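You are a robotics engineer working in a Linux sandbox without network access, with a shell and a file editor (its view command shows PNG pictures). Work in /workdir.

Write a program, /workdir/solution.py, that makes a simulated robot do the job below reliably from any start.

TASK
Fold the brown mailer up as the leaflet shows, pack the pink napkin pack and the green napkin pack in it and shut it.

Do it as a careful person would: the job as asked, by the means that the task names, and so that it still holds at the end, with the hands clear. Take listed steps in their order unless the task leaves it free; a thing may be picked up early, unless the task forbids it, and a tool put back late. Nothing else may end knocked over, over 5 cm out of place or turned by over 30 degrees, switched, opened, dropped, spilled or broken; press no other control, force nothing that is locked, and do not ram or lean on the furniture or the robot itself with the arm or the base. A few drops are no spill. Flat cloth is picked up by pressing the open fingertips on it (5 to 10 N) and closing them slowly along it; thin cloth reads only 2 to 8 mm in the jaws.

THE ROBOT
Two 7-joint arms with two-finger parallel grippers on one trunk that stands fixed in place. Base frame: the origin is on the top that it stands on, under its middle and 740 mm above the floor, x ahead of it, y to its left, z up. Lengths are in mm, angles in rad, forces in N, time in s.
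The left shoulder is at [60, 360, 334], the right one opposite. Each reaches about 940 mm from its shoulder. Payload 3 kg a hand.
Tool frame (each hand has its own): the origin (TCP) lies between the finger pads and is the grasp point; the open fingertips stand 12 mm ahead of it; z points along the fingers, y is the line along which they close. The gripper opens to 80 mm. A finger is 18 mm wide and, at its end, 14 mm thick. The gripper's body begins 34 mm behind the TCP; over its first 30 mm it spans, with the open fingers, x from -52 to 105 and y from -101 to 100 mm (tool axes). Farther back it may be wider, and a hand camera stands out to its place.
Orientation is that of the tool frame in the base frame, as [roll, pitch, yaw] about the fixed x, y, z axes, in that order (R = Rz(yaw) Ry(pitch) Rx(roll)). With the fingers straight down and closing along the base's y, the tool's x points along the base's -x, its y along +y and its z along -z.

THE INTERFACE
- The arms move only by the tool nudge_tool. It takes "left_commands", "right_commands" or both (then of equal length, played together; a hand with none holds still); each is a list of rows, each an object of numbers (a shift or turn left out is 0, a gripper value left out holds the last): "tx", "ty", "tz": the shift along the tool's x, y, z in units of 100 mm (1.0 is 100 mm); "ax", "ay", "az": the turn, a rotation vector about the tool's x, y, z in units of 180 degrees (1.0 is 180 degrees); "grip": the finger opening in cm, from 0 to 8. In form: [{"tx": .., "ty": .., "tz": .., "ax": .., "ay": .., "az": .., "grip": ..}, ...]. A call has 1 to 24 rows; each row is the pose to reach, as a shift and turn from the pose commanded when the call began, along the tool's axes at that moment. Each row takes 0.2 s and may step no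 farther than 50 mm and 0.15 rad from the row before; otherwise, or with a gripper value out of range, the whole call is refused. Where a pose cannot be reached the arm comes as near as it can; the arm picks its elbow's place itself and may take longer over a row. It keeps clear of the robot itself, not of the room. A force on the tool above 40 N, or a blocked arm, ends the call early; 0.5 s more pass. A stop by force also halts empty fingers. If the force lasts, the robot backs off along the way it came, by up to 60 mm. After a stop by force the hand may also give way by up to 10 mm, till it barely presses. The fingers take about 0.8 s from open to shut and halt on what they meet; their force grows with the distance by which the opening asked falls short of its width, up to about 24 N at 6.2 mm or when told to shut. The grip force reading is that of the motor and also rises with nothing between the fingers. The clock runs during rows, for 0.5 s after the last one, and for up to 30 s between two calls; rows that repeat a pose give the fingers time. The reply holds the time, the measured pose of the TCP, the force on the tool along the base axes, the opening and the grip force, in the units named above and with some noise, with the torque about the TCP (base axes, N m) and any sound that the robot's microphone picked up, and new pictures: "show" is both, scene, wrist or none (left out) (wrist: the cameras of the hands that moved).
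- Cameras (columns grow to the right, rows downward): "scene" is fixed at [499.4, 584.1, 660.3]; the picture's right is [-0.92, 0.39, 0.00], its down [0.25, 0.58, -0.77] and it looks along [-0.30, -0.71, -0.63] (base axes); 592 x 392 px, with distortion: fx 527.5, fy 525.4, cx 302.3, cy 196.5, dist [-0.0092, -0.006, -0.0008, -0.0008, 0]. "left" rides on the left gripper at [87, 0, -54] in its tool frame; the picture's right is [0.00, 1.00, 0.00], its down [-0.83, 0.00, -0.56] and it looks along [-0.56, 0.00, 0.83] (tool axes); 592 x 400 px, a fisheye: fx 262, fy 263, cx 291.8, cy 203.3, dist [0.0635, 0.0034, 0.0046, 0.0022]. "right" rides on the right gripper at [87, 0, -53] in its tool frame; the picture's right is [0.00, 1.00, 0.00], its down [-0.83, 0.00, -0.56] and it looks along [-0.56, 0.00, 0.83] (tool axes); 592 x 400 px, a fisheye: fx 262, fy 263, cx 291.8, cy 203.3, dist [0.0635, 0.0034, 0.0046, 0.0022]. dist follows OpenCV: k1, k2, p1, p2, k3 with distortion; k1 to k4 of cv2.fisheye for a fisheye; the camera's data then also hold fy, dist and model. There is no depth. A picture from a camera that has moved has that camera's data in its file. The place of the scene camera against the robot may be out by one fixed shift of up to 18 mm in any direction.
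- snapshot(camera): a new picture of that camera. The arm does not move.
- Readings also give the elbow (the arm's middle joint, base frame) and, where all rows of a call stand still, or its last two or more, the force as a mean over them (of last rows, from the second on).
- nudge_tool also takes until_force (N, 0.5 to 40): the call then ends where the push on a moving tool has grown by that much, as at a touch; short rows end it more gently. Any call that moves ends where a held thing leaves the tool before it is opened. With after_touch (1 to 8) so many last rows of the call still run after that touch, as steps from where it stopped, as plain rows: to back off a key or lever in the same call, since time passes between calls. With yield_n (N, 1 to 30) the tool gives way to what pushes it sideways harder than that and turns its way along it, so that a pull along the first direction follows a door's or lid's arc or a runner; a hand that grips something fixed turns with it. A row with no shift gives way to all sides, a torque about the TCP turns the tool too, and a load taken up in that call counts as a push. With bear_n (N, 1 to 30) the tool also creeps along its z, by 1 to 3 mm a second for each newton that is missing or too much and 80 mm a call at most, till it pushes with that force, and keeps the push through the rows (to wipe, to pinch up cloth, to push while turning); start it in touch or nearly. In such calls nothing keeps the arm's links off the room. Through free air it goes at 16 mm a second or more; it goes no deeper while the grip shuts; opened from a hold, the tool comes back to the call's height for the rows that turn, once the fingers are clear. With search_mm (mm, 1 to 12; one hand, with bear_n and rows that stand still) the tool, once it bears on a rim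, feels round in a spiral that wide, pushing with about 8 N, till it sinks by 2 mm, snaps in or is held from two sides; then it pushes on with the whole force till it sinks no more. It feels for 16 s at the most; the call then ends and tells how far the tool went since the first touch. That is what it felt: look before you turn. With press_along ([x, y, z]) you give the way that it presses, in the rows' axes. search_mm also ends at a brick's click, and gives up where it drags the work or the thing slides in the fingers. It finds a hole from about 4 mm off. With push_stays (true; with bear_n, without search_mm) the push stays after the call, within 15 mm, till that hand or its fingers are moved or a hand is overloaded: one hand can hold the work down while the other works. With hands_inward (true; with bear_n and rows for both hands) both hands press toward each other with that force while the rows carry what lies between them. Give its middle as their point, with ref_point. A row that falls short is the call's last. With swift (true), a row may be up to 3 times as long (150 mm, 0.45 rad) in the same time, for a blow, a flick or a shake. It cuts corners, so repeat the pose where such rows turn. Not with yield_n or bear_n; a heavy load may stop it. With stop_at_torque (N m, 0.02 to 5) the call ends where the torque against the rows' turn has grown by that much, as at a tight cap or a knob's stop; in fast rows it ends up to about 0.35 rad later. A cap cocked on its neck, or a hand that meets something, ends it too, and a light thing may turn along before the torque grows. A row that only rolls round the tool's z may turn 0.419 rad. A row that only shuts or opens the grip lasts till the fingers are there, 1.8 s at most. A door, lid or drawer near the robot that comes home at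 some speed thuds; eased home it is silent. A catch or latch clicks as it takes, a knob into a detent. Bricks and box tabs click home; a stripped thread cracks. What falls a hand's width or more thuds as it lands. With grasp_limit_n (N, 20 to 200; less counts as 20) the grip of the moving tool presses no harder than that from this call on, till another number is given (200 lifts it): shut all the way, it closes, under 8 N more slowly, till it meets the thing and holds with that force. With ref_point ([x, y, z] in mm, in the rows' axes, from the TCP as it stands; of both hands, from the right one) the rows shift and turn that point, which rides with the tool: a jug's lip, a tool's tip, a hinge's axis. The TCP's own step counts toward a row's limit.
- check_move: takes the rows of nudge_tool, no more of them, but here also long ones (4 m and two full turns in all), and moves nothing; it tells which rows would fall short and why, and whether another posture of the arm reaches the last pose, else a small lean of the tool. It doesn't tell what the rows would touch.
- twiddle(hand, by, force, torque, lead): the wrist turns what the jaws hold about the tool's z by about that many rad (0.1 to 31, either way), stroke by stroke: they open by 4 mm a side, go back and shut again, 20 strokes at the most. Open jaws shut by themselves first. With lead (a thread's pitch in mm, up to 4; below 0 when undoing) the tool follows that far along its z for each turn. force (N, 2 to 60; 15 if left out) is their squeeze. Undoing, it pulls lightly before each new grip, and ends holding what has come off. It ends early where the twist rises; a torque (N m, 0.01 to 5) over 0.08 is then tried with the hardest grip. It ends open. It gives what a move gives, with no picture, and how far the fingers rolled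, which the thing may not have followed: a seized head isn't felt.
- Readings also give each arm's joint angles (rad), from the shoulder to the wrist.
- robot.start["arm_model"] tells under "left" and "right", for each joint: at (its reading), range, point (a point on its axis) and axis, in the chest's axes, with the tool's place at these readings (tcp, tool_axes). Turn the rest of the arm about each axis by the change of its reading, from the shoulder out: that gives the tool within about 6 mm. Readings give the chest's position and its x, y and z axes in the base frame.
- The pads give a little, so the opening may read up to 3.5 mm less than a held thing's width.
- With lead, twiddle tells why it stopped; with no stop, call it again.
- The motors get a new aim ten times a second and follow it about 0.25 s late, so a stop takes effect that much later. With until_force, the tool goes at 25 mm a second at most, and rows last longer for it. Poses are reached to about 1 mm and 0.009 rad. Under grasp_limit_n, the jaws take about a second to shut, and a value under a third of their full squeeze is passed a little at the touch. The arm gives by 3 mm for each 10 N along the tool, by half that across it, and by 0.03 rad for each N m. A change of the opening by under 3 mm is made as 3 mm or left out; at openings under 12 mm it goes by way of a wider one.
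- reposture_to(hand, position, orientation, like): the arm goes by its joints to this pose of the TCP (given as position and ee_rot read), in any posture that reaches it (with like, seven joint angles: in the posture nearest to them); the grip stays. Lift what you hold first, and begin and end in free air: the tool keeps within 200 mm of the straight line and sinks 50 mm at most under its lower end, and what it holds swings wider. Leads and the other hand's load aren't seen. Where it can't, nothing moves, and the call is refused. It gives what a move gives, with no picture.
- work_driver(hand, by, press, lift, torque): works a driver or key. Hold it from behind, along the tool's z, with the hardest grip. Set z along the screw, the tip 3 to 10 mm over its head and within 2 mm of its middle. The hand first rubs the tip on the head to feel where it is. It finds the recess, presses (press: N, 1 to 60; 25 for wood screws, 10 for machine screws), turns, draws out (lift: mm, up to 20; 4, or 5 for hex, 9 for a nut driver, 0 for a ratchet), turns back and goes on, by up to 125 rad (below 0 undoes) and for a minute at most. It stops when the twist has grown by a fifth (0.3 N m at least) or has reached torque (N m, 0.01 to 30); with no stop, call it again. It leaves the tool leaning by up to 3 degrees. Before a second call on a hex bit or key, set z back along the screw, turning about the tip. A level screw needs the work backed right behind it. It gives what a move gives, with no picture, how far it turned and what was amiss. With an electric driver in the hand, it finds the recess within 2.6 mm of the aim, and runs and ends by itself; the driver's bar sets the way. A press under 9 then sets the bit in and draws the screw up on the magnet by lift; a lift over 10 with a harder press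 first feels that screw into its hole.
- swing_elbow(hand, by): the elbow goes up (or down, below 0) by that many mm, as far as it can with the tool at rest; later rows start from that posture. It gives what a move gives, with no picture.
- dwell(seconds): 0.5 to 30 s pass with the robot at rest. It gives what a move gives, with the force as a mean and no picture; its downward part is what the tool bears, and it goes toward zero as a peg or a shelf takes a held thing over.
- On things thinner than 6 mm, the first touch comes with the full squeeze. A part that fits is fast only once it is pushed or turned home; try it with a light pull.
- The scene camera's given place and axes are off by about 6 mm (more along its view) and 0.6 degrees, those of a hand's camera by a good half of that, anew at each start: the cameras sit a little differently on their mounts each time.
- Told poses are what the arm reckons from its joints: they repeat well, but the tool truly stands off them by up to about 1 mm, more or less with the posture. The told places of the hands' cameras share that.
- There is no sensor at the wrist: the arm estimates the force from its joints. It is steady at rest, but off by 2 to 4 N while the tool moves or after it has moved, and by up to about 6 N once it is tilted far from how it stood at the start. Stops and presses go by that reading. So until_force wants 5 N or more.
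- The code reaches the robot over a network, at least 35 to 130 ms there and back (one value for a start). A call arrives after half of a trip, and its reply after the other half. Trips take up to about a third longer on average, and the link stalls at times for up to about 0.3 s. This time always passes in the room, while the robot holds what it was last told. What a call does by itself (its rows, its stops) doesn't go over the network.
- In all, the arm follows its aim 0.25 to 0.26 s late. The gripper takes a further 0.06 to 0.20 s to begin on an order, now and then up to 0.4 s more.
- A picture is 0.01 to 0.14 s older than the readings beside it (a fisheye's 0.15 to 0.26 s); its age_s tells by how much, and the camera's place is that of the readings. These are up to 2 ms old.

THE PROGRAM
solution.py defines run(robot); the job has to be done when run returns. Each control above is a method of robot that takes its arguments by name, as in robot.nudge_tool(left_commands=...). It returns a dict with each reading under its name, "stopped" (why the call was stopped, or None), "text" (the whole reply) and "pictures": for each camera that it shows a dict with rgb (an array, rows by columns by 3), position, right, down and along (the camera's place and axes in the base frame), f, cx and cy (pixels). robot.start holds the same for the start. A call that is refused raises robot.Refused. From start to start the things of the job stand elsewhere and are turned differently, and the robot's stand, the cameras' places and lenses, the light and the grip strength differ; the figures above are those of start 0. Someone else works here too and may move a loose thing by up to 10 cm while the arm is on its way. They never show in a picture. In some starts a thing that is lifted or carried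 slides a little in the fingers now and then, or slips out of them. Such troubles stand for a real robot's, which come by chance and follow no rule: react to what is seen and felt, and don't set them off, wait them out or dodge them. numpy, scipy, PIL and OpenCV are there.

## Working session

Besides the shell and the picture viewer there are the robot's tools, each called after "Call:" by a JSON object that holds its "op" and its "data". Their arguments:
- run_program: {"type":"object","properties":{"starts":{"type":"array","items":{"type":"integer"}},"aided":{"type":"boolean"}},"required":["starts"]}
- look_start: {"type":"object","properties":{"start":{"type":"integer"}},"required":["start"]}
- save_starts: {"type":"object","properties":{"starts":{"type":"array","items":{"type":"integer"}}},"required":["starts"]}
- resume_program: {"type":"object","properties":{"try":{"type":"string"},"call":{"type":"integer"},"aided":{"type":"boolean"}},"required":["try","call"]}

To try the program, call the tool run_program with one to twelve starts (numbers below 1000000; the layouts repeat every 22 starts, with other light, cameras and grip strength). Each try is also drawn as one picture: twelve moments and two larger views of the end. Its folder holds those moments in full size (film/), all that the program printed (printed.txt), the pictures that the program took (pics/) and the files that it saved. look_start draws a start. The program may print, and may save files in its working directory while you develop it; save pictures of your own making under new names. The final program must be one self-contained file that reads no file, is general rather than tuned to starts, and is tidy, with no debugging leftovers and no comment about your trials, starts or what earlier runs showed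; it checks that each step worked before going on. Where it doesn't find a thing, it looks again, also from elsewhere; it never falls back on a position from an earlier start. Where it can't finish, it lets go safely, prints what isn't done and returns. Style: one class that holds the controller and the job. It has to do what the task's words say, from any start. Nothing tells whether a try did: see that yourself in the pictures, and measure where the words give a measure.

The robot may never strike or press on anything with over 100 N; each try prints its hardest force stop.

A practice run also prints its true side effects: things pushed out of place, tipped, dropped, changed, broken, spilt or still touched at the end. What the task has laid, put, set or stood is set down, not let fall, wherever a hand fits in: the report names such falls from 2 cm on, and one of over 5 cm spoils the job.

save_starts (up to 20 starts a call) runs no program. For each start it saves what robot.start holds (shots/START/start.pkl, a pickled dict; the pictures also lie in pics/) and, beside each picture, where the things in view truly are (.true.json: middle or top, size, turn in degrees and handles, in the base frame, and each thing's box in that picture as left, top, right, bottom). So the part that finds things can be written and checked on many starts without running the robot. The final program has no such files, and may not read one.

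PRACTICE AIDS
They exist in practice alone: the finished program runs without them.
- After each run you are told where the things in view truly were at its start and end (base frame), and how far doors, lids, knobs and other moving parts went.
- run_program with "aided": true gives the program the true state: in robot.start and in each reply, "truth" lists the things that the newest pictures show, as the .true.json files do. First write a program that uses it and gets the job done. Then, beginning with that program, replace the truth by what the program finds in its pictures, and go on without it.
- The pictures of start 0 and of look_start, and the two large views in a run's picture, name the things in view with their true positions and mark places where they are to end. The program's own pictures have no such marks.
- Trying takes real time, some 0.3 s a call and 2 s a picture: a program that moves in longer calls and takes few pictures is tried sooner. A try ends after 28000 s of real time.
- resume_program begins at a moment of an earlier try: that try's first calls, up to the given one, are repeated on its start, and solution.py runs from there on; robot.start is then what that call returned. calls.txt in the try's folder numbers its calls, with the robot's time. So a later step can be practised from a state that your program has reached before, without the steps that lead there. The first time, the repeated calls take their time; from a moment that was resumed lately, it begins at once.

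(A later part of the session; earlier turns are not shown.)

```bash
cd /workdir/dev; sed -n 1,330p parts/6_job.py
```

```text
    # ---------------------------------------------------------------- placing the mailer

    def places(self, step, turns):
        """Places all over the table, and how far each is from where the mailer lies."""
        places = grid(range(-40, 700, step), range(-600, 601, step * 4 // 3), turns) + (0, 0, self.place[2])
        places = np.vstack([self.place, places[self.on_table(places) > 10]])
        return places, effort(places, self.place)

    def remoteness(self, places):
        return np.linalg.norm(places[..., :2] - self.bench(), axis=-1)

    def haul_holds(self, cramped=False):
        spots = [-42, 42] + [0] * cramped + [-70, 70] * (cramped and len(self.unfolded("wing", 20)) == 2)
        return [(hand, self.wall_hold(x, 0, camera)) for hand in HANDS for x in spots for camera in (-1, 1)]

    def handiness(self, places):
        """The clearance with which a hand can take hold of the front wall at these places."""
        frames = lying(places)[:, None]
        return np.max([self.solo_sweep(hand, frames @ [leg[-1][0] for leg in hold[:3]], frames)[0]
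                       for hand, hold in self.haul_holds()], (0, 2))

    def jinxed(self, places):
        """How often the present step has failed near these places."""
        return sum(effort(places, place) < 45 for place in self.failures)

    def checks(self):
        """The clearances that a task has to leave at a place, quickest first, and how many to work out at once."""
        return ((1500, lambda task, places: self.room(places) + 10),
                (300, lambda task, places: self.plan(lying(places), self.sketch(task))[0]),
                (40, lambda task, places: self.plan(lying(places), task)[0]),
                (10, lambda task, places: self.handiness(places) + 3))

    def rough_stations(self, tasks, flat):
        """Clearances, places and tasks, best first: roomy for the arms, and near to where the mailer lies."""
        checks = self.checks()
        places, way = self.places(15, range(-180, 180, 15))
        turn = flat * np.abs(places[:, 2] - self.place[2])
        places, way, turn = (values[turn <= np.clip(way / 12, 30, 45)] for values in (places, way, turn))
        cost = (way + self.remoteness(places)) / 100 + 5 * (way > 0) + 14 * self.jinxed(places) + turn / 4
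        gaps = np.minimum([self.jut(lying(places), task) for task in tasks], AMPLE)
        passed = np.zeros(gaps.shape, int)
        passed[:, 0] = 2
        haste = 1.0  # the longer the search, the more it favours what is nearly checked
        while gaps.max() > 0:
            haste += 0.06
            score = np.where(gaps > 0, gaps - cost + haste * passed, -999)
            which, index = np.unravel_index(score.argmax(), score.shape)
            if passed[which, index] == len(checks):
                yield gaps[which, index], places[index], tasks[which]
                gaps[which, effort(places, places[index]) < 35] = 0
                continue
            count, check = checks[passed[which, index]]
            chunk = np.flatnonzero((passed[which] == passed[which, index]) & (gaps[which] > 0))
            chunk = chunk[np.argsort(-score[which, chunk])[:count]]
            gaps[which, chunk] = np.minimum(gaps[which, chunk], check(tasks[which], places[chunk]))
            passed[which, chunk] += 1

    def stations(self, tasks, flat):
        """The stations that both arms get to; the tight and the remote ones are weighed against each other first."""
        def worth(gap, place, _):
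            return gap - self.remoteness(place) / 25 - 14 * self.jinxed(place)

        found = []
        for gap, place, task in itertools.islice(self.rough_stations(tasks, flat), 24):
            if self.choices(place, task):
                polished = self.polished(place, task) if gap < AMPLE / 2 else None
                found.append(polished if polished and self.choices(polished[1], task) else (gap, place, task))
                if len(found) == 4 or worth(*found[-1]) > 6:
                    yield from sorted(found, key=lambda station: -worth(*station))
                    found = []
        yield from sorted(found, key=lambda station: -worth(*station))

    def polished(self, place, task):
        """The roomiest station close to a place."""
        for size in (1, 1, 1, 0.5):
            places = place + size * grid((0, -8, 8), (0, -10, 10), (0, -7, 7))
            gaps = np.min([check(task, places) for _, check in self.checks()], 0)
            place = places[gaps.argmax()]
        return gaps.max(), place, task

    def slides(self, start, goal):
        """Routes for the mailer from start to goal, best first, with their room and length."""
        share = np.linspace(0, 1, 33)[:, None]
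        routes = []
        turn = wrap(goal[2] - start[2])
        for swing in {turn, turn - 360 * np.sign(turn) * (abs(turn) > 110)}:
            straight = start + share * np.append(goal[:2] - start[:2], swing)
            routes += [straight + np.sin(np.pi * share) ** 0.7 * (*bow, 0)
                       for bow in grid((0, -50, 50, 110, 170), (0, -90, 90, -180, 180))]
        routes = np.array(routes)
        room = self.room(routes)
        at_ends, room = room[0, [0, -1]].min(), room.min(1)
        free = room > min(at_ends, 0) - 4
        room = np.minimum(room - min(at_ends - 15, 0) + 5, AMPLE)
        length = np.linalg.norm(np.diff(routes, axis=1), axis=-1).sum(1)
        keep = np.flatnonzero(free)[np.argsort((length / 60 - room)[free])[:16]]
        return routes[keep, ::2], room[keep], length[keep]

    def haul_plan(self, start, goal):
        """The best way to slide the mailer from start to goal by its front wall, with one grip."""
        routes, room, length = self.slides(start, goal)
        frames, plans, home = lying(routes[:, [0, 0, *range(routes.shape[1]), -1, -1]]), [], self.home_posture()
        cramped = bool(self.setbacks or self.handiness(start[None])[0] < 5)
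        for hand, hold in self.haul_holds(cramped) * bool(len(routes)):
            above, beside, held = (leg[-1][0] for leg in hold[:3])
            least, first, _ = self.solo_sweep(hand, frames @ [above, beside, *[held] * routes.shape[1], beside, above], frames)
            gap = np.minimum(least, room[:, None] + AMPLE / 2)
            score = gap - length[:, None] / 60 - np.abs(SWIVELS)
            route, swivel = np.unravel_index(score.argmax(), score.shape)
            if gap[route, swivel] > -6 * cramped:
                plans.append((score[route, swivel], hand, hold, first[route, swivel], routes[route]))
        for _, hand, hold, joints, route in sorted(plans, key=lambda plan: -plan[0])[:3]:
            if self.route(hand, home, joints, home, start, DEMANDS[:3]) is not None:
                return hand, hold, joints, route
        return None

    def hauls(self, goal):
        """One haul that brings the mailer to goal, or two; none if there is no such way."""
        direct = self.haul_plan(self.place, goal)
        if direct:
            return [direct]
        places, way = self.places(45, range(-180, 180, 45))
        places = places[np.argsort(np.maximum(way, effort(places, goal)) + self.remoteness(places) / 2)[:300]]
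        places = places[self.room(places) > AMPLE / 2][:60]
        for midway in places[self.handiness(places) > AMPLE][:20:2] if len(places) else ():
            first = self.haul_plan(self.place, midway)
            second = first and self.haul_plan(midway, goal)
            if second:
                return [first, second]
        return []

    def check_wall(self, hand):
        self.grip(hand, 0)
        if not 0.6 < self.opening(hand) < 12:
            raise Setback("the card is not between the fingers")

    def take_hold(self, hand, hold, joints):
        above, down, close = hold[:3]
        self.travel(hand, joints)
        self.glance(hand)
        self.move(hand, above + down, step=25)
        self.holds[hand] = hold
        self.move(hand, close, step=2)
        if close[-1][1] == 0:
            self.check_wall(hand)

    def bear_down(self, hand, leg):
        """Press the mailer on the table; with open fingertips deeper, where a stretched arm gives way."""
        try:
            self.move(hand, leg, step=1)
        except Setback:
            self.move(hand, leg, step=0.5)
        for depth in (3, 6, 9, 12):
            if leg[-1][1] and self.reading[f"{hand}_contact_force"][2] < BEARING:
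                self.move(hand, shifted(leg, z=-depth), step=1)

    def leave_hold(self, hand):
        above, down, close = self.holds.pop(hand)[:3]
        self.move(hand, shifted(close, z=1, gap=close[0][1]) + close[:1] + down[1:], step=3)
        self.move(hand, down[:1] + above, step=20)

    def haul(self, goal):
        """Slide the mailer to goal by its front wall, if there is a way."""
        hauls = self.hauls(goal)
        for hand, hold, joints, route in hauls:
            self.rest(OTHER[hand])
            self.take_hold(hand, hold, joints)
            held = hold[2][-1][0]
            try:
                self.move(hand, [(frame @ held, 0) for frame in lying(route)], step=16, turn=4.5, frame=EYE)
            finally:
                frame = self.aim[hand] @ np.linalg.inv(held)
                self.place = np.append(frame[:2, 3], np.degrees(np.arctan2(frame[1, 0], frame[0, 0])))
            self.leave_hold(hand)
        return bool(hauls)

    def heading(self, goal):
        """The direction nearest to that of goal in which the flat blank has room to slide, or None."""
        shift = (goal - self.place) * (1, 1, 0)
        headings = lying(grid([0], [0], sorted(range(-75, 76, 15), key=abs)))[:, :3, :3] @ unit(shift)
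        ahead = self.place + np.linspace(0, min(np.linalg.norm(shift), 140), 5)[:, None, None] * headings
        free = self.room(ahead).min(0) > min(*self.room(np.array([self.place, goal])), 30) - 5
        return headings[free.argmax(), :2] if free.any() else None

    def drag(self, goal):
        """Slide the flat blank a stretch towards goal; tells whether an arm could.

        The fingertips slip for up to half of their way and for most of their twist, and a blank that is
        drawn off its middle swerves. They judder, and may be stopped, where an arm stretches out on its way,
        so the other arm is preferred.
        """
        frame, heading, turn = lying(self.place), self.heading(goal), wrap(goal[2] - self.place[2])
        if heading is None:
            return False
        stretched = [hand for hand in HANDS if unit(self.place[:2] - SHOULDER[:2] * (1, SIDES[hand])) @ heading > 0.6]
        for longest in (160, 80):
            length = min(1.7 * np.linalg.norm((goal - self.place)[:2]) + 5, longest)
            way, widest = length * heading @ frame[:2, :2], np.clip(length / 2.5, longest / 4, 64)
            middles = grid((0, -40, 40), (0, 50, 110, 170, 200), [0])
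            middles = middles[self.on_table(carry(frame, middles + (*0.7 * way, 0))) > 25, :2]
            swerves = (middles - (0, 55)) @ (way[1], -way[0]) / 2700
            twists = np.clip(3.5 * (turn - swerves), -widest, widest)
            ways = [self.drag_stroke(middle - 0.3 * way, way, twist, camera)
                    for middle, twist in zip(middles, twists) for camera in (-1, 1)]
            with suppress(Setback):
                hand, (above, near, down, draw, _) = self.alone(ways, shunned=stretched, least=longest / 10 - 8)
                break
        else:
            return False
        self.glance(hand)
        self.move(hand, above + near, step=25)
        self.move(hand, down, step=1.5)
        eased = pose((0, 0, (self.measured(hand) - self.aim[hand])[2, 3] - 1.5))
        self.place = self.place + (*(0.65 * length * heading), np.clip(turn, -widest / 4, widest / 4))
        with suppress(Setback):
            self.move(hand, [(eased @ aim, gap) for aim, gap in draw], step=5, frame=frame)
        self.rise(hand, 90)
        return True

    def choices(self, place, task):
        """The choices for a task at a place, or None if an arm would not get there."""
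        (hold, joints), *works = choices = self.plan(lying(place)[None], task)[1]
        other = self.home_posture()
        if hold:
            if not self.open_way(OTHER[task.hand], joints, other, place):
                return None
            other = self.follow(OTHER[task.hand], joints, lying(place) @ hold[-1][-1][0], 8)[0]
        return choices if self.open_way(task.hand, works[0][1], other, place) else None

    def prepare(self, tasks):
        """Bring the mailer to where one of the tasks can be done; gives that task and the choices for it."""
        flat, wanted = self.angles["front wall"] < 68, AMPLE / 2
        for moves in range(24 if flat else 4):
            gap, task = max(((self.plan(lying(self.place)[None], task)[0][0], task) for task in tasks),
                            key=lambda plan: plan[0])
            here = [(gap, self.place, task)] * bool(gap > wanted and (moves or not self.jinxed(self.place)))
            stations = itertools.islice(self.stations(tasks, flat), 8 * (self.angles["lid"] < 30))
            for gap, place, task in itertools.chain(here, stations, [(gap, self.place, task)] * bool(gap > -3)):
                wanted, choices = min(AMPLE / 2, gap / 3), self.choices(place, task)
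                if choices and np.array_equal(place, self.place):
                    self.station = place
                    return task, choices
                if choices and (self.drag if flat else self.haul)(place):
                    break
            else:
                break
            self.twice(self.find_mailer)
        raise Setback("there is no place where the arms can do the next step")

    @contextmanager
    def steadied(self, tasks):
        """While one hand holds the mailer, gives the other hand, its side, and its strokes with their postures."""
        task, ((hold, joints), *_) = self.prepare(tasks)
        holder = OTHER[task.hand]
        self.rest(task.hand)
        self.take_hold(holder, hold, joints)
        self.bear_down(holder, hold[3])
        gap, (_, *works) = self.plan(lying(self.place)[None], Task(task.hand, task.strokes), self.joints(holder))
        if gap[0] < -6:
            raise Setback("the holding arm is in the way")
        yield task.hand, task.side, works
        self.rest(task.hand)
        self.leave_hold(holder)

    def unsteadied(self, ways, **folds):
        """Take one hand to the start of a stroke on the mailer; gives the hand and the way."""
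        (hand, *_), (_, (way, joints)) = self.prepare([Task(hand, [ways], (), INLAND, None, folds) for hand in HANDS])
        self.rest(OTHER[hand])
        self.travel(hand, joints)
        self.glance(hand)
        return hand, way

    # ---------------------------------------------------------------- folding

    def alone(self, ways, frame=None, hands=HANDS, shunned=(), least=0):
        """Take the hand that suits a stroke best to its start; gives the hand and the way."""
        mailer = EYE if self.place is None else lying(self.place)
        change = EYE if frame is None else np.linalg.inv(mailer) @ frame
        ways = [[[(change @ aim, gap) for aim, gap in leg] for leg in way] for way in ways]
        plans = [(*self.plan(mailer[None], Task(hand, [ways])), hand) for hand in hands]
        gap, choices, hand = max(plans, key=lambda plan: plan[0][0] - 5 * self.resting(plan[2])
                                 - AMPLE * (plan[2] in shunned) - 99 * (plan[0][0] < least))
        if gap[0] < least:
            raise Setback("no arm reaches the place")
        self.rest(OTHER[hand])
        self.travel(hand, choices[1][1])
        return hand, choices[1][0]

    def unfolded(self, name, least):
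        """The sides on which a panel is not yet folded so far."""
        return [side for side in SIDES if self.angles[f"{side} {name}"] < least]

    def fold(self, hand, work, angles, step):
        """Push a panel past its place and hold it there, so that it springs back to these angles."""
        (above, start, push, away), joints = work
        self.travel(hand, joints)
        self.move(hand, above + start, step=15)
        self.angles.update({name: (self.angles[name] + angle) / 2 for name, angle in angles.items()})
        self.move(hand, push[:-3], step=step, turn=6)
        self.angles.update(angles)
        with suppress(Setback):
            self.move(hand, push[-3:], step=step, turn=6)
        self.wait(4)
        self.move(hand, away, step=18)

    def raise_front(self):
        strokes = [[self.wall_stroke((68, -59), (0, -1), 58.5, (-13, 143), *way) for way in ((-1, 0), (1, 0), (1, 25))]]
        holds = [self.press_stroke(-95, 20, (0, camera)) for camera in (1, -1)]
        with self.steadied(self.tasks(SIDES, strokes, holds, [(68, -117, -JUT), (-95, 20, 30)])) as (hand, _, works):
            self.fold(hand, *works, {"front wall": 82}, 10)

    def raise_back(self):
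        overfold = [self.overfold_stroke(camera) for camera in (1, -1)]
        holds = [self.press_stroke(-195, 0, (-1, 0))]
        points = [(-195, -47, 3), (-195, 47, 3), (0, 59, 5)]
        tasks = self.tasks(SIDES, [overfold], holds, points) if self.angles["back wall"] > 60 else [
            task for x in (-45, 45) for task in self.tasks(
                SIDES, [[self.wall_stroke((x, 59), (0, 1), 225, (-10, 140), camera) for camera in (1, -1)], overfold],
                holds, points + [(x, 275, -JUT)])]
        with self.steadied(tasks) as (hand, _, works):
            for work in works:
                self.fold(hand, work, {"back wall": 84, "lid": 5, "left back ear": -20, "right back ear": -20}, 10)

    def fold_ear(self, sides=()):
        """Fold in an ear that stands out, a front one first; or the front ear of one of these sides."""
        name, ways, holds = "front ear", [self.front_ear_stroke()], [self.wall_hold(-70, 22)]
        sides = sides or self.unfolded(name, EAR_SET)
        if not sides:
            name, ways = "back ear", [self.swing_stroke(94.8, 44, 28, 150, (34, 27), 80)]
            sides = self.unfolded(name, EAR_SET)
```

```bash
cd /workdir/dev; sed -n '331,$p' parts/6_job.py; cat tail.py
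```

```text
            holds += [self.wall_hold(-70, 0), self.wall_hold(-62, 35, 1)]
        with self.steadied(self.tasks(sides, [ways], holds, BACKED)) as (hand, side, works):
            self.fold(hand, *works, {f"{side} {name}": 88}, 8)

    def fold_side(self):
        """Lift a side flap off the table or, if one is lifted, roll it. One that fell back has met an ear."""
        holds = [self.wall_hold(-70, *hold) for hold in ((22, -1), (11, -1), (0, 1), (22, 1))]
        points = BACKED + [(98, -8, 5)]
        sides = [side for side in SIDES if side not in self.locked]
        for side in sides:
            if self.angles[f"{side} outer wall"] > 22:
                stroke = self.roll_stroke(self.angles[f"{side} outer wall"], side in self.bent)
                with self.steadied(self.tasks([side], [[stroke]], holds, points)) as (hand, _, works):
                    return self.roll(hand, side, *works[0])
            if side in self.lifted:
                self.lifted.remove(side)
                return self.fold_ear([side])
        strokes = [[self.wall_stroke((98.2, -8), (1, 0), 121, (-8, 70), 1)]]
        with self.steadied(self.tasks(sides, strokes, holds, points + [(210, -8, -JUT)])) as (hand, side, works):
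            self.fold(hand, *works, {f"{side} outer wall": 40}, 10)
            self.lifted.add(side)

    def roll(self, hand, side, stroke, joints):
        above, under, lift, fold, down, squeeze, lock, loose, away = stroke
        self.travel(hand, joints)
        self.move(hand, above + under, step=12)
        self.angles.update({f"{side} {name}": 90 for name in SIDE_PANELS if name != "wing"})
        self.angles.update({"front wall": 89, "back wall": 89})
        self.move(hand, lift, step=9)
        self.bent.add(side)
        self.move(hand, fold, step=5)
        self.move(hand, down, step=4)
        self.clicks = 0
        self.move(hand, squeeze, step=1.2, turn=2)
        for _ in range(4):
            with suppress(Setback):
                self.move(hand, lock, step=1.6)
            if self.clicks >= 2:
                break
        if self.clicks:
            self.locked.add(side)
        self.move(hand, loose, step=5)
        self.move(hand, away, step=20)

    def fold_wing(self):
        ways = [self.swing_stroke(86, 39, 112, 156, (27, 10), gap) for gap in (80, 60)]
        holds = [self.wall_hold(*hold) for hold in LID_HOLDS]
        with self.steadied(self.tasks(self.unfolded("wing", WING_SET), [ways], holds, INLAND)) as (hand, side, works):
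            self.fold(hand, *works, {f"{side} wing": 92}, 8)

    def kink_tuck(self):
        ways = [self.kink_stroke(camera) for camera in (1, -1)]
        holds = [self.wall_hold(*hold) for hold in LID_HOLDS]
        with self.steadied(self.tasks(SIDES, [ways], holds, INLAND)) as (hand, _, [(stroke, joints)]):
            above, down, hold, kink, away = stroke
            self.travel(hand, joints)
            self.move(hand, above + down, step=15)
            self.move(hand, hold, step=2)
            self.check_wall(hand)
            self.angles.update(tuck=22, lid=1.5)
            self.move(hand, kink, step=5, turn=3)
            self.wait(4)
            self.move(hand, away, step=5, turn=4)

    def fold_tuck(self):
        ways = [self.tuck_stroke(camera) for camera in (1, -1)]
        hand, (above, start, fold, away) = self.unsteadied(ways, tuck=100)
        self.move(hand, above + start, step=10)
        self.angles.update(tuck=62, lid=2)
        self.move(hand, fold[:4], step=3, turn=4)
        self.move(hand, fold[4:], step=4, turn=4)
        self.wait(4)
        self.move(hand, away, step=10, turn=6)

    def shut_lid(self):
        """Carry the lid round, unless it is nearly shut already, and press it home."""
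        ways = [self.lid_stroke(camera) for camera in (1, -1)]
        if self.angles["lid"] > 65:
            ways = [[way[-1], way[-2][:1], [], [], [], *way[-2:]] for way in ways]
        hand, (above, start, mount, ride, loose, shut, away) = self.unsteadied(ways, lid=90, tuck=90)
        self.move(hand, above + start, step=8)
        self.angles.update(lid=90, tuck=89)
        self.move(hand, mount, step=4)
        self.move(hand, ride, step=4, turn=2)
        self.move(hand, loose + shut, step=3)
        self.wait(4)
        self.shut = (self.measured(hand) - self.aim[hand])[2, 3] < 4
        self.move(hand, away, step=10)

    # ---------------------------------------------------------------- packing

    def pick(self, hand, colour, stroke, joints):
        """Take up a pack; gives its pose in the tool's frame."""
        above, near, down = stroke
        self.rest(OTHER[hand])
        self.travel(hand, joints)
        self.move(hand, above, frame=lying(self.packs[colour]))
        planned, place = self.packs[colour], self.match_pack([self.shoot(hand)], colour)
        if place is None:
            raise Setback(f"the {colour} pack is not where it was")
        place[2] = planned[2] + wrap(2 * (place[2] - planned[2])) / 2
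        self.packs[colour], frame = place, lying(place)
        if (np.abs(place - planned) > (15, 15, 12)).any():
            raise Setback(f"the {colour} pack has been moved")
        self.move(hand, above + near, step=20, frame=frame)
        self.move(hand, down, step=5, frame=frame, until_force=15)
        self.move(hand, [(down[0][0], PINCH + spare) for spare in (16, 12, 8, 4, 0, 0)], frame=frame)
        self.carried, self.grasp = colour, (hand, stroke, place, joints)
        self.check_load(hand)
        self.move(hand, shifted(down, z=90, gap=PINCH), step=15, frame=frame, laden=True)
        self.check_load(hand)
        return np.linalg.inv(down[0][0])

    def loaded(self, hand):
        return PINCH + 1 < self.opening(hand) < PACK[1] + 11

    def check_load(self, hand):
        if not self.loaded(hand):
            self.station = None
            raise Setback(f"the {self.carried} pack is not in the hand")

    def parking(self, hand, colour, stroke):
        """The worth of the best free spot for a pack, the spot, and the first posture there."""
        spots = grid(range(120, 640, 20), range(-760, 761, 20), [0])
        mailer = carry(lying(self.place), np.vstack(list(self.outlines(self.angles).values()))) * (1, 1, 0)
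        reach = np.linalg.norm(spots - self.as_right(hand, pose(SHOULDER))[:3, 3], axis=1)
        spots = spots[np.min([
            reach - 335, 760 - reach, self.on_table(spots) - 48, self.clutter_gap(spots[:, None], 75),
            self.box_gap(spots[:, None], 85, self.pack_boxes(colour) + ARM_FEET + POST),
            np.linalg.norm(spots[:, None] - mailer, axis=-1).min(1) - 110], 0) > 0]
        worth = np.minimum(self.remoteness(spots), 540) - np.linalg.norm(spots[:, :2] - self.packs[colour][:2], axis=1) / 20
        for index in np.argsort(-worth)[::2]:
            places = spots[index] + grid([0], [0], range(0, 360, 30))
            (least, first, _), (again, *_) = (
                self.solo_sweep(hand, lying(places)[:, None] @ self.landmarks(way), np.tile(lying(self.place), (12, 1, 1, 1)))
                for way in (stroke, self.pick_stroke(1, *GRASPS[0])))
            inside = self.on_table(carry(lying(places), self.pack_rings(EYE)[0, 0])).min(1)
            least = np.minimum(least, np.minimum(inside + 10, np.maximum(again, np.roll(again, 6, 0)).max(1))[:, None])
            score = np.minimum(least, 1.5 * AMPLE) - 2 * np.abs(SWIVELS) - 2 * np.abs(first[..., 6] + 0.8)
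            best = np.unravel_index(score.argmax(), score.shape)
            if least[best] > AMPLE:
                return worth[index], places[best[0]], first[best]
        return -999, None, None

    def park_plan(self, colour, least=-99):
        """The best way to take a pack to a spot that is worth so much at least, or None."""
        plans = [(-999, None)]
        for hand in HANDS:
            ease, stroke, joints = self.grasp_plan(hand, colour, GRASPS)
            if stroke:
                worth, *spot = self.parking(hand, colour, stroke)
                plans += [(worth + 3 * ease, (hand, stroke, joints, spot))] * bool(worth > least)
        return max(plans, key=lambda plan: plan[0])[1]

    def aside(self, colour):
        """Whether a pack lies as far out of the mailer's way as it needs to, or as it can."""
        remoteness = self.remoteness(self.packs[colour])
        return remoteness > 440 or not self.park_plan(colour, remoteness + 40)

    def set_down(self, hand, stroke, spot, joints):
        above, near, down = stroke
        self.travel(hand, joints)
        self.check_load(hand)
        self.move(hand, shifted(above, gap=PINCH) + shifted(near, gap=PINCH), step=15, frame=lying(spot), laden=True)
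        self.move(hand, shifted(down, z=1, gap=PINCH), step=5, frame=lying(spot))
        self.packs[self.carried], self.carried = spot, None
        self.move(hand, shifted(down, z=1.5) * 5, frame=lying(spot))
        self.move(hand, above, step=20, frame=lying(spot))

    def park(self, colour):
        """Lay a pack out of the mailer's way, where it is easy to take up again."""
        plan = self.park_plan(colour)
        if not plan:
            raise Setback(f"no arm can take up the {colour} pack")
        hand, stroke, joints, spot = plan
        self.pick(hand, colour, stroke, joints)
        self.set_down(hand, stroke, *spot)
        place = self.match_pack([self.shoot(hand)], colour)
        if place is None:
            raise Setback(f"the {colour} pack does not lie where it was laid")
        self.packs[colour] = place

    def stow(self, colour):
        """Lay a pack in the mailer, beside the other one."""
        grasps = {hand: self.grasp_plan(hand, colour, GRASPS[:1], 1.7) for hand in HANDS}
        easiest = max(grasp[0] for grasp in grasps.values())
        if easiest < 0:
            return self.park(colour)
        other = next(iter(self.packed.values()), (-30, 0))
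        x, height = -30 * np.sign(other[0]), 21 + 3 * (abs(other[0]) < 23)
        (hand, *_), (_, (_, joints)) = self.prepare([Task(hand, [[self.stow_stroke(x)]], (), INLAND)
                                                     for hand in HANDS if grasps[hand][0] > easiest - 12])
        self.station = None
        held = self.pick(hand, colour, *grasps[hand][1:])
        self.station = self.place
        self.travel(hand, joints)
        self.check_load(hand)
        corners = self.pack_rings(self.match_load(hand, held))
        above, over, down, snug, loose, away = self.stow_stroke(x, -corners[..., 0].min(), corners[..., 2].max() - 12, height)
        self.glance(hand)
        self.move(hand, above + over, step=8, laden=True)
        self.move(hand, down, step=5, until_force=15)
        self.move(hand, snug, step=2)
        self.packs[colour], self.carried = self.place.copy(), None
        self.move(hand, loose * 4)
        self.move(hand, away, step=15)
        self.find_pack(colour, self.place[:2])

    # ---------------------------------------------------------------- the job

    def free(self, hand):
        """Have a hand give up what it holds and draw back."""
        if hand in self.holds:
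            self.leave_hold(hand)
        elif self.carried and hand == self.grasp[0]:
            with suppress(Setback):
                self.rise(hand, max(0, 120 - self.aim[hand][2, 3]))
            self.set_down(*self.grasp)
        elif self.aim[hand][2, 3] < 200:
            back = [(self.aim[hand] @ pose((0, 0, -1)), min(80, self.opening(hand) + 24))]
            self.move(hand, back * 4 + [(back[0][0] @ pose((0, 0, -45)), None)], step=10, frame=EYE)
            self.rise(hand, np.clip(140 - self.aim[hand][2, 3], 0, 70))

    def let_go(self):
        """Free both hands, the one that holds the mailer last, and take them to rest."""
        hands = sorted(HANDS, key=lambda hand: hand in self.holds)
        for demands, hand in itertools.product((DEMANDS[:3], DEMANDS[:3], DEMANDS, DEMANDS), hands):
            for _ in range(3):
                if self.carried and not self.loaded(self.grasp[0]):
                    self.carried = None
                with suppress(Setback):
                    self.free(hand)
                    break
            with suppress(Setback):
                self.rest(hand, demands=demands)
        if self.carried:
            raise Setback(f"the {self.carried} pack cannot be laid down")

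    def twice(self, look, *arguments):
        """If a look fails, look again with both arms out of the way."""
        try:
            look(*arguments)
        except Setback as setback:
            print(f"Setback (looking): {setback}.")
            self.let_go()
            look(*arguments)

    def until(self, step):
        """Repeat a step's action until the pictures show that it has worked."""
        what, done, action, attempts, colour = step
        self.failures, self.setbacks = [], 0
        for _ in range(attempts):
            if done():
                return
            self.station = None
            try:
                action(colour) if colour else action()
            except Setback as setback:
                print(f"Setback ({what}): {setback}.")
                self.setbacks += 1
                self.failures += [] if self.station is None else [self.station]
                near = min((self.aim[hand][:3, 3] for hand in HANDS), key=lambda point: point[2] + 999 * (point[2] > 335))[:2]
                self.let_go()
                if colour:
                    self.twice(self.find_pack, colour, near)
            else:
                if colour and not self.locked:
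                    continue
            self.twice(self.find_mailer)
        if not done():
            raise Setback(f"{what} did not work")

    def clear_bench(self):
        """Lay the packs out of the mailer's way, as far as that can be done."""
        for colour in sorted(self.packs, key=lambda colour: -self.remoteness(self.packs[colour])):
            with suppress(Setback):
                self.until(Step(f"laying the {colour} pack aside", partial(self.aside, colour), self.park, 4, colour))

    def folded(self, name, least):
        return min(angle for panel, angle in self.angles.items() if panel.endswith(name)) > least

    def steps(self):
        """The job, in the leaflet's order."""
        return [
            Step("raising the front wall", lambda: self.folded("front wall", 68), self.raise_front, 6),
            Step("raising the back wall", lambda: self.folded("back wall", 72), self.raise_back, 5),
            Step("folding the ears", lambda: self.folded("ear", EAR_SET), self.fold_ear, 10),
            Step("rolling the side walls", lambda: len(self.locked) == 2, self.fold_side, 10),
            Step("packing the pink pack", lambda: "pink" in self.packed, self.stow, 6, "pink"),
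            Step("packing the green pack", lambda: "green" in self.packed, self.stow, 6, "green"),
            Step("folding the lid's wings", lambda: self.folded("wing", WING_SET), self.fold_wing, 6),
            Step("creasing the tuck", lambda: self.folded("tuck", 14), self.kink_tuck, 4),
            Step("folding the tuck", lambda: self.folded("tuck", 50), self.fold_tuck, 4),
            Step("shutting the lid", lambda: self.shut and self.folded("lid", 85), self.shut_lid, 4)]

    def run(self):
        steps = self.steps()
        try:
            self.survey()
            self.clear_bench()
            while steps:
                self.until(steps[0])
                steps.pop(0)
            print("Done: the mailer is folded, packed and shut.")
        except Setback as setback:
            print(f"Giving up: {setback}. Not done: {', '.join(step.name for step in steps)}.")
        finally:
            with suppress(Setback):
                self.let_go()


def run(robot):
    MailerJob(robot).run()
```

```bash
cd /workdir/runs; ls 067_start60; tail -n 90 067_start60/log.txt | cut -c1-260
```

```text
calls.txt
film
film.png
log.txt
pics
printed.txt
shots.pkl
solution.py
state.pkl
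874 take_hold M+1-2-0  |r F-0,1,0 w71.6
875 close M+1-0-0  |r F-1,0,1 w2.6
876 grip M+1-0-0  |r F-1,0,2 w2.5
878 haul M+42-53+90 ld=-5 |r F-0,0,1 w2.5
879 leave_hold M+1+0-0 ld=-2 |r F1,1,1 w71.5
880 leave_hold M+1+0-0  |r F1,1,1 w71.5
  890 glance [-0.9  1.2 -0.6] [0.007, 0.006] true [ 0.   1.  -0.1]
891 take_hold M+1+0-0 t=-1 |l F-0,-3,2 w71.6
892 close M+1+0-0  |l F-1,-3,1 w2.6
893 grip M+1+0-0  |l F-0,-3,2 w2.6
894 haul M+44+52+45  |l F2,-4,1 w2.6
895 leave_hold M+1-0-0  |l F-2,-3,0 w71.6
896 leave_hold M+1-0-0  |l F-3,-3,2 w71.6
902 find[0.0] [198.2   0.2 110.8] err [ 0.1 -2.   0.2] fw=90-6 lwt=87+3 liw=92-3 
prepared right side left [198.2   0.2 110.8] hold [1] way [1] cpu41 gap 24
   posture left off 0.20 False
   posture left off 0.15 True
  907 glance [ 1.2 -0.4  0.5] [0.003, 0.0] true [1.8 0.8 0.2]
908 take_hold M+0-2+0  |l F-0,-2,-2 w71.6
909 close M+1-0+0  |l F-1,-6,0 w2.8
910 grip M+1-0+0  |l F-1,-5,0 w2.8
911 leg M-0+0+0  |l F5,-3,15 w2.8 e4
915 kink_tuck M+1-0+0  |r F-0,0,2 w59.5
916 hold M+1-0+0 t=0 |r F-0,0,2 w2.5
917 grip M+1-0+0  |r F-1,0,2 w2.5
918 kink M+1-0+0 bw=86 ld=-9 t=45 |r F-2,-1,10 w2.6 e2
920 away M+1-0+0 bw=90 ld=1 t=23 |r F-1,-0,1 w49.8
924 leave_hold M+1-0+0  |l F-3,-2,1 w71.8
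925 leave_hold M+1-0+0 rw=85 |l F-4,-3,0 w71.8
940 find[0.024, 0.024] [196.6   2.4 111. ] err [-1.8 -0.8 -0. ] lwt=87+3 liw=92-3 row=90+3 
== folding the tuck: call 940 t2058 cpu363
prepared right side None [196.6   2.4 111. ] hold [] way [0] cpu0 gap 26
  950 glance [-1.7  0.6 -0.6] [0.01, 0.0] true [ 1.4 -1.4 -0. ]
951 fold_tuck M-2-1-0  |r F-0,0,1 w79.8
952 fold_tuck M-1+6+1 ld=7 t=63 |r F-0,-1,5 w79.8 e2
953 fold_tuck M-0+11+1 t=110 |r F-1,-3,5 w79.8
955 away M+0+12+1 ld=2 t=63 |r F0,-1,-0 w79.8
962 find[0.001] [182.3  -1.  112.2] err [-1.9 -2.1 -0.2] lwt=87+3 liw=93-3 row=90+3 rw=85+3 
== shutting the lid: call 962 t2114 cpu364
haul left [182.3  -1.  112.2] [191.1  -0.5 119.7] [200.    0.  127.2]
  969 glance [ 2.1 -2.5 -0.3] [0.011, 0.007] true [ 2.7 -1.  -0.2]
970 take_hold M-2-2-0 ld=-1 |l F-0,-2,2 w71.8
971 close M-2+0-0  |l F-3,-4,2 w2.6
972 grip M-2+0-0  |l F-3,-4,2 w2.6
973 haul M-7-17+15  |l F0,-5,3 w2.6
974 leave_hold M-1-0-0  |l F-2,-1,-1 w71.6
975 leave_hold M-1-0-0 t=58 |l F-2,-3,-0 w71.6
988 find[0.024, 0.024] [199.3  -0.7 127.6] err [-1.3 -1.2 -0.6] lwt=87+3 liw=93-3 row=90+3 
prepared left side None [199.3  -0.7 127.6] hold [] way [0] cpu11 gap 30
  993 glance [-0.7 23.7 -6.1] [1.221, 1.426] true [-38.3  -0.3  -6.6]
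Setback (shutting the lid): the mailer is not where it was.
994 free M+23+30-7 ld=1 t=63 |l F-1,-4,1 w79.6
995 rise M+23+30-7  |l F-1,-4,1 w79.6
1014 find[0.013, 0.013] [158.8  -0.2 121.2] err [-1.9 -1.4 -0.2] lwt=87+3 liw=93-3 row=90+3 
haul left [158.8  -0.2 121.2] [179.4  -0.1 121.2] [200.    0.  121.2]
  1018 glance [ 0.7 -1.1 -0.3] [0.002, 0.001] true [ 2.2 -0.8 -0.2]
1019 take_hold M-2-1-0  |l F-2,-3,2 w71.6
1020 close M-2-0-0  |l F-3,-4,2 w2.6
1021 grip M-2-0-0  |l F-3,-4,2 w2.6
1022 haul M-24-35-0  |l F-0,-6,1 w2.6
1023 leave_hold M-3+1-0  |l F-3,-4,0 w71.6
1024 leave_hold M-3+1-0  |l F-2,-3,1 w71.6
1038 find[0.019, 0.019] [199.9  -2.  121.9] err [-1.5 -0.4 -0.9] lwt=87+3 liw=93-3 row=90+3 
prepared left side None [199.9  -2.  121.9] hold [] way [0] cpu12 gap 30
   posture left off 0.21 False
  1043 glance [ 0.6 -0.9 -0.7] [0.006, 0.004] true [ 1.1 -1.  -0.9]
1044 shut_lid M-1+0-1 tilt3 ld=-1 t=80 |l F-2,-5,4 w71.6
1045 mount M-1+16+0 tilt34 ld=60 t=67 rw=88 |l F-3,-5,8 w27.0 e2
1047 ride M+0+36+0 ld=77 t=62 |l F-2,-5,5 w33.1
1048 shut_lid M+0+27+1 fw=91 ld=87 t=46 |l F0,-5,15 w69.8 e5
1050 away M+0+21+0 ld=54 t=50 |l F-3,-2,2 w70.2
1058 find[0.0] [180.9 -12.5 122.3] err [-1.  -0.6 -0.3] bw=91+3 ld=54-3 lwt=87+3 liw=93-3 
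prepared right side None [180.9 -12.5 122.3] hold [] way [0] cpu0 gap 10
  1067 glance [-2.4  0.2 -0.3] [0.0, 0.001] true [ 1.1 -0.5 -0.3]
1068 shut_lid M-1-1-0 bw=91 |r F0,-0,1 w69.8
1070 mount M-1-1-0  |r F-0,-0,2 w26.8
1072 ride M-2-7-0 tilt1 ld=87 t=39 |r F-4,5,23 w33.1 e6
1073 shut_lid M+0-42-2 tilt1 t=44 |r F-3,3,15 w70.2 e4
1075 away M+1-43-2 ld=54 t=50 |r F-1,0,0 w70.6
1081 find[0.005] [214.9  12.5 119.8] err [-2.4 -1.1  0.2] t=50-14 lwt=87+3 liw=93-3 row=90+4 BAD
prepared right side None [214.9  12.5 119.8] hold [] way [0] cpu0 gap 21
  1085 glance [-1.8  1.3  0.1] [0.05, 0.048] true [ 2.1 -1.5  0.2]
1086 shut_lid M-2-1+0  |r F1,1,1 w70.6
1088 mount M-2-1+0  |r F-0,1,1 w26.5
1090 ride M-4-7+0 ld=87 t=40 |r F-4,4,22 w33.1 e6
1091 shut_lid M+0-35-5 tilt1 t=44 |r F-3,3,15 w69.8 e4
1093 away M-0-38-5 ld=55 t=50 |r F1,-0,1 w70.0
1099 find[0.0] [245.5  32.5 114.6] err [-2.4 -1.6  0.4] lwt=86+3 liw=93-3 rfe=90-4 row=90+3 
Giving up: shutting the lid did not work. Not done: shutting the lid.
== end: call 1102 t2405 cpu400
```

```bash
cd /workdir/runs; grep -n -i -E "setback|find|haul|cpu" 067_start52/log.txt | tail -n 40 | cut -c1-260; echo; tail -n 40 067_start47/log.txt | cut -c1-260
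```

```text
401:Setback (folding the lid's wings): there is no place where the arms can do the next step.
402:843 find[0.0] [184.1 -45.6 166.2] err [-0.2 -2.8 -0.2] fw=90-6 rwt=87+3 
403:haul left [184.1 -45.6 166.2] [207.1 -52.8 166.2] [230.  -60.  166.2]
404:haul right [230.  -60.  166.2] [265.  -50.  278.7] [200.  -40.  391.2]
409:851 haul M-49+3-0  |l F1,0,0 w2.5
416:869 haul M+34-12-135 tilt1  |r F0,1,-1 w2.5
419:874 find[0.0] [198.  -37.2  30.9] err [ 0.3 -3.5  0.1] fw=90-6 rwt=87+3 BAD
420:prepared left side right [198.  -37.2  30.9] hold [1] way [0] cpu37 gap 26
432:900 find[0.0] [195.2 -34.6  31. ] err [ 0.3 -2.9 -0. ] fw=90-6 rwt=87+3 
433:no haul to [200. -20. 166.]
434:no haul to [215.   0. 151.]
435:no haul to [215. -40. 151.]
436:no haul to [200. -40. 181.]
437:no haul to [170. -40. 166.]
438:no haul to [185.  20. 151.]
439:no haul to [200. -60. 166.]
440:no haul to [215.  40. 151.]
441:Setback (folding the lid's wings): there is no place where the arms can do the next step.
442:910 find[0.0] [196.2 -35.8  30.9] err [ 0.1 -1.5  0.1] fw=90-6 rwt=87+3 
443:no haul to [200.  -20.  165.9]
444:no haul to [215.    0.  150.9]
445:no haul to [215.  -40.  150.9]
446:no haul to [200.  -40.  180.9]
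447:no haul to [170.  -40.  165.9]
448:no haul to [185.   20.  150.9]
449:no haul to [200.  -60.  165.9]
450:no haul to [215.   40.  150.9]
451:Setback (folding the lid's wings): there is no place where the arms can do the next step.
452:921 find[0.0] [196.1 -35.8  30.8] err [ 0.2 -1.5  0.2] fw=90-6 rwt=87+3 
453:no haul to [200.  -20.  165.8]
454:no haul to [215.    0.  150.8]
455:no haul to [215.  -40.  150.8]
456:no haul to [200.  -40.  180.8]
457:no haul to [170.  -40.  165.8]
458:no haul to [185.   20.  150.8]
459:no haul to [200.  -60.  165.8]
460:no haul to [215.   40.  150.8]
461:Setback (folding the lid's wings): there is no place where the arms can do the next step.
462:932 find[0.0] [196.1 -35.6  30.8] err [ 0.1 -1.6  0.2] fw=90-6 
464:== end: call 936 t2070 cpu1280

== folding the tuck: call 911 t1966 cpu398
prepared left side None [196.8   2.  123.4] hold [] way [0] cpu0 gap 31
  915 glance [-0.4 -0.  -0.6] [0.001, 0.001] true [ 1.2 -1.   0.6]
916 fold_tuck M-2-0+1  |l F1,0,-0 w79.8
917 fold_tuck M-1+4+1 ld=7 t=62 |l F-1,-1,3 w79.8 e2
918 fold_tuck M-0+11+2 t=111 |l F2,-2,1 w79.8
920 away M-0+11+2 ld=2 t=64 |l F1,-1,-2 w79.8
934 find[0.034, 0.034] [186.3  -3.3 125.1] err [-1.5 -1.  -0.1] lwt=86+3 liw=93-3 row=90+4 
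== shutting the lid: call 934 t2019 cpu411
prepared left side None [186.3  -3.3 125.1] hold [] way [0] cpu0 gap 30
   posture left off 0.19 False
  940 glance [-0.6 -1.2 -0.8] [0.014, 0.009] true [ 0.7 -1.7 -0.1]
941 shut_lid M+0+6-3 tilt2 ld=-2 |l F1,-1,0 w69.6
942 mount M-0+4-3 ld=4 |l F5,-0,28 w35.0 e11
943 ride M-2-13-2 ld=-1 t=69 |l F1,2,5 w34.3
Setback (shutting the lid): the left hand was stopped in row 5 (left hand): the force on the tool passed its limit at 41 N (the readings are from after the stop); the commanded pose is now the measured one.
944 free M-2-13-3 t=58 |l F2,-0,-1 w58.1 e2
945 rise M-2-13-3  |l F1,-0,-1 w58.1 e2
957 find[0.0] [196.1   4.4 122.6] err [-2.3 -0.9 -0.6] lwt=86+3 liw=93-3 row=90+4 rw=89+3 
haul left [196.1   4.4 122.6] [205.5  12.2 115.1] [215.   20.  107.6]
   posture left off 0.16 False
  962 glance [ 2.6 -2.  -0.7] [0.011, 0.008] true [ 1.9 -1.4 -0.6]
963 take_hold M-2-1-1  |l F2,0,-2 w72.1
964 close M-3-0+0  |l F1,-1,-2 w2.4
965 grip M-3-0+0  |l F1,-1,-2 w2.4
966 haul M-0-24-15  |l F0,0,-1 w2.4
967 leave_hold M-3-0+0  |l F1,0,-0 w71.8
968 leave_hold M-3-0+0  |l F2,1,-2 w71.8
975 find[0.0] [214.6  18.1 108.3] err [-1.4 -1.  -0.3] lwt=86+3 liw=93-3 row=90+4 rw=89+3 
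prepared left side None [214.6  18.1 108.3] hold [] way [0] cpu5 gap 26
  980 glance [ 0.   0.3 -0.7] [0.001, 0.001] true [ 1.4 -1.1 -0.3]
981 shut_lid M-1+5-0 t=78 |l F1,-0,-0 w71.8
982 mount M-1+9-0 ld=12 t=124 |l F1,-1,5 w26.9
984 ride M-1+19-0 ld=75 t=101 |l F-1,-1,-2 w33.9
985 shut_lid M-1+18-0 ld=90 t=90 |l F-0,0,3 w70.0
987 away M-1+18-0  |l F-0,-2,-2 w70.0
995 find[0.0] [196.8  13.8 107.9] err [-3.1 -0.3  0.1] bw=91+3 lwt=86+3 liw=93-3 row=90+4 rw=89+3 BAD
Done: the mailer is folded, packed and shut.
   posture left off 0.17 False
== end: call 999 t2153 cpu418
```

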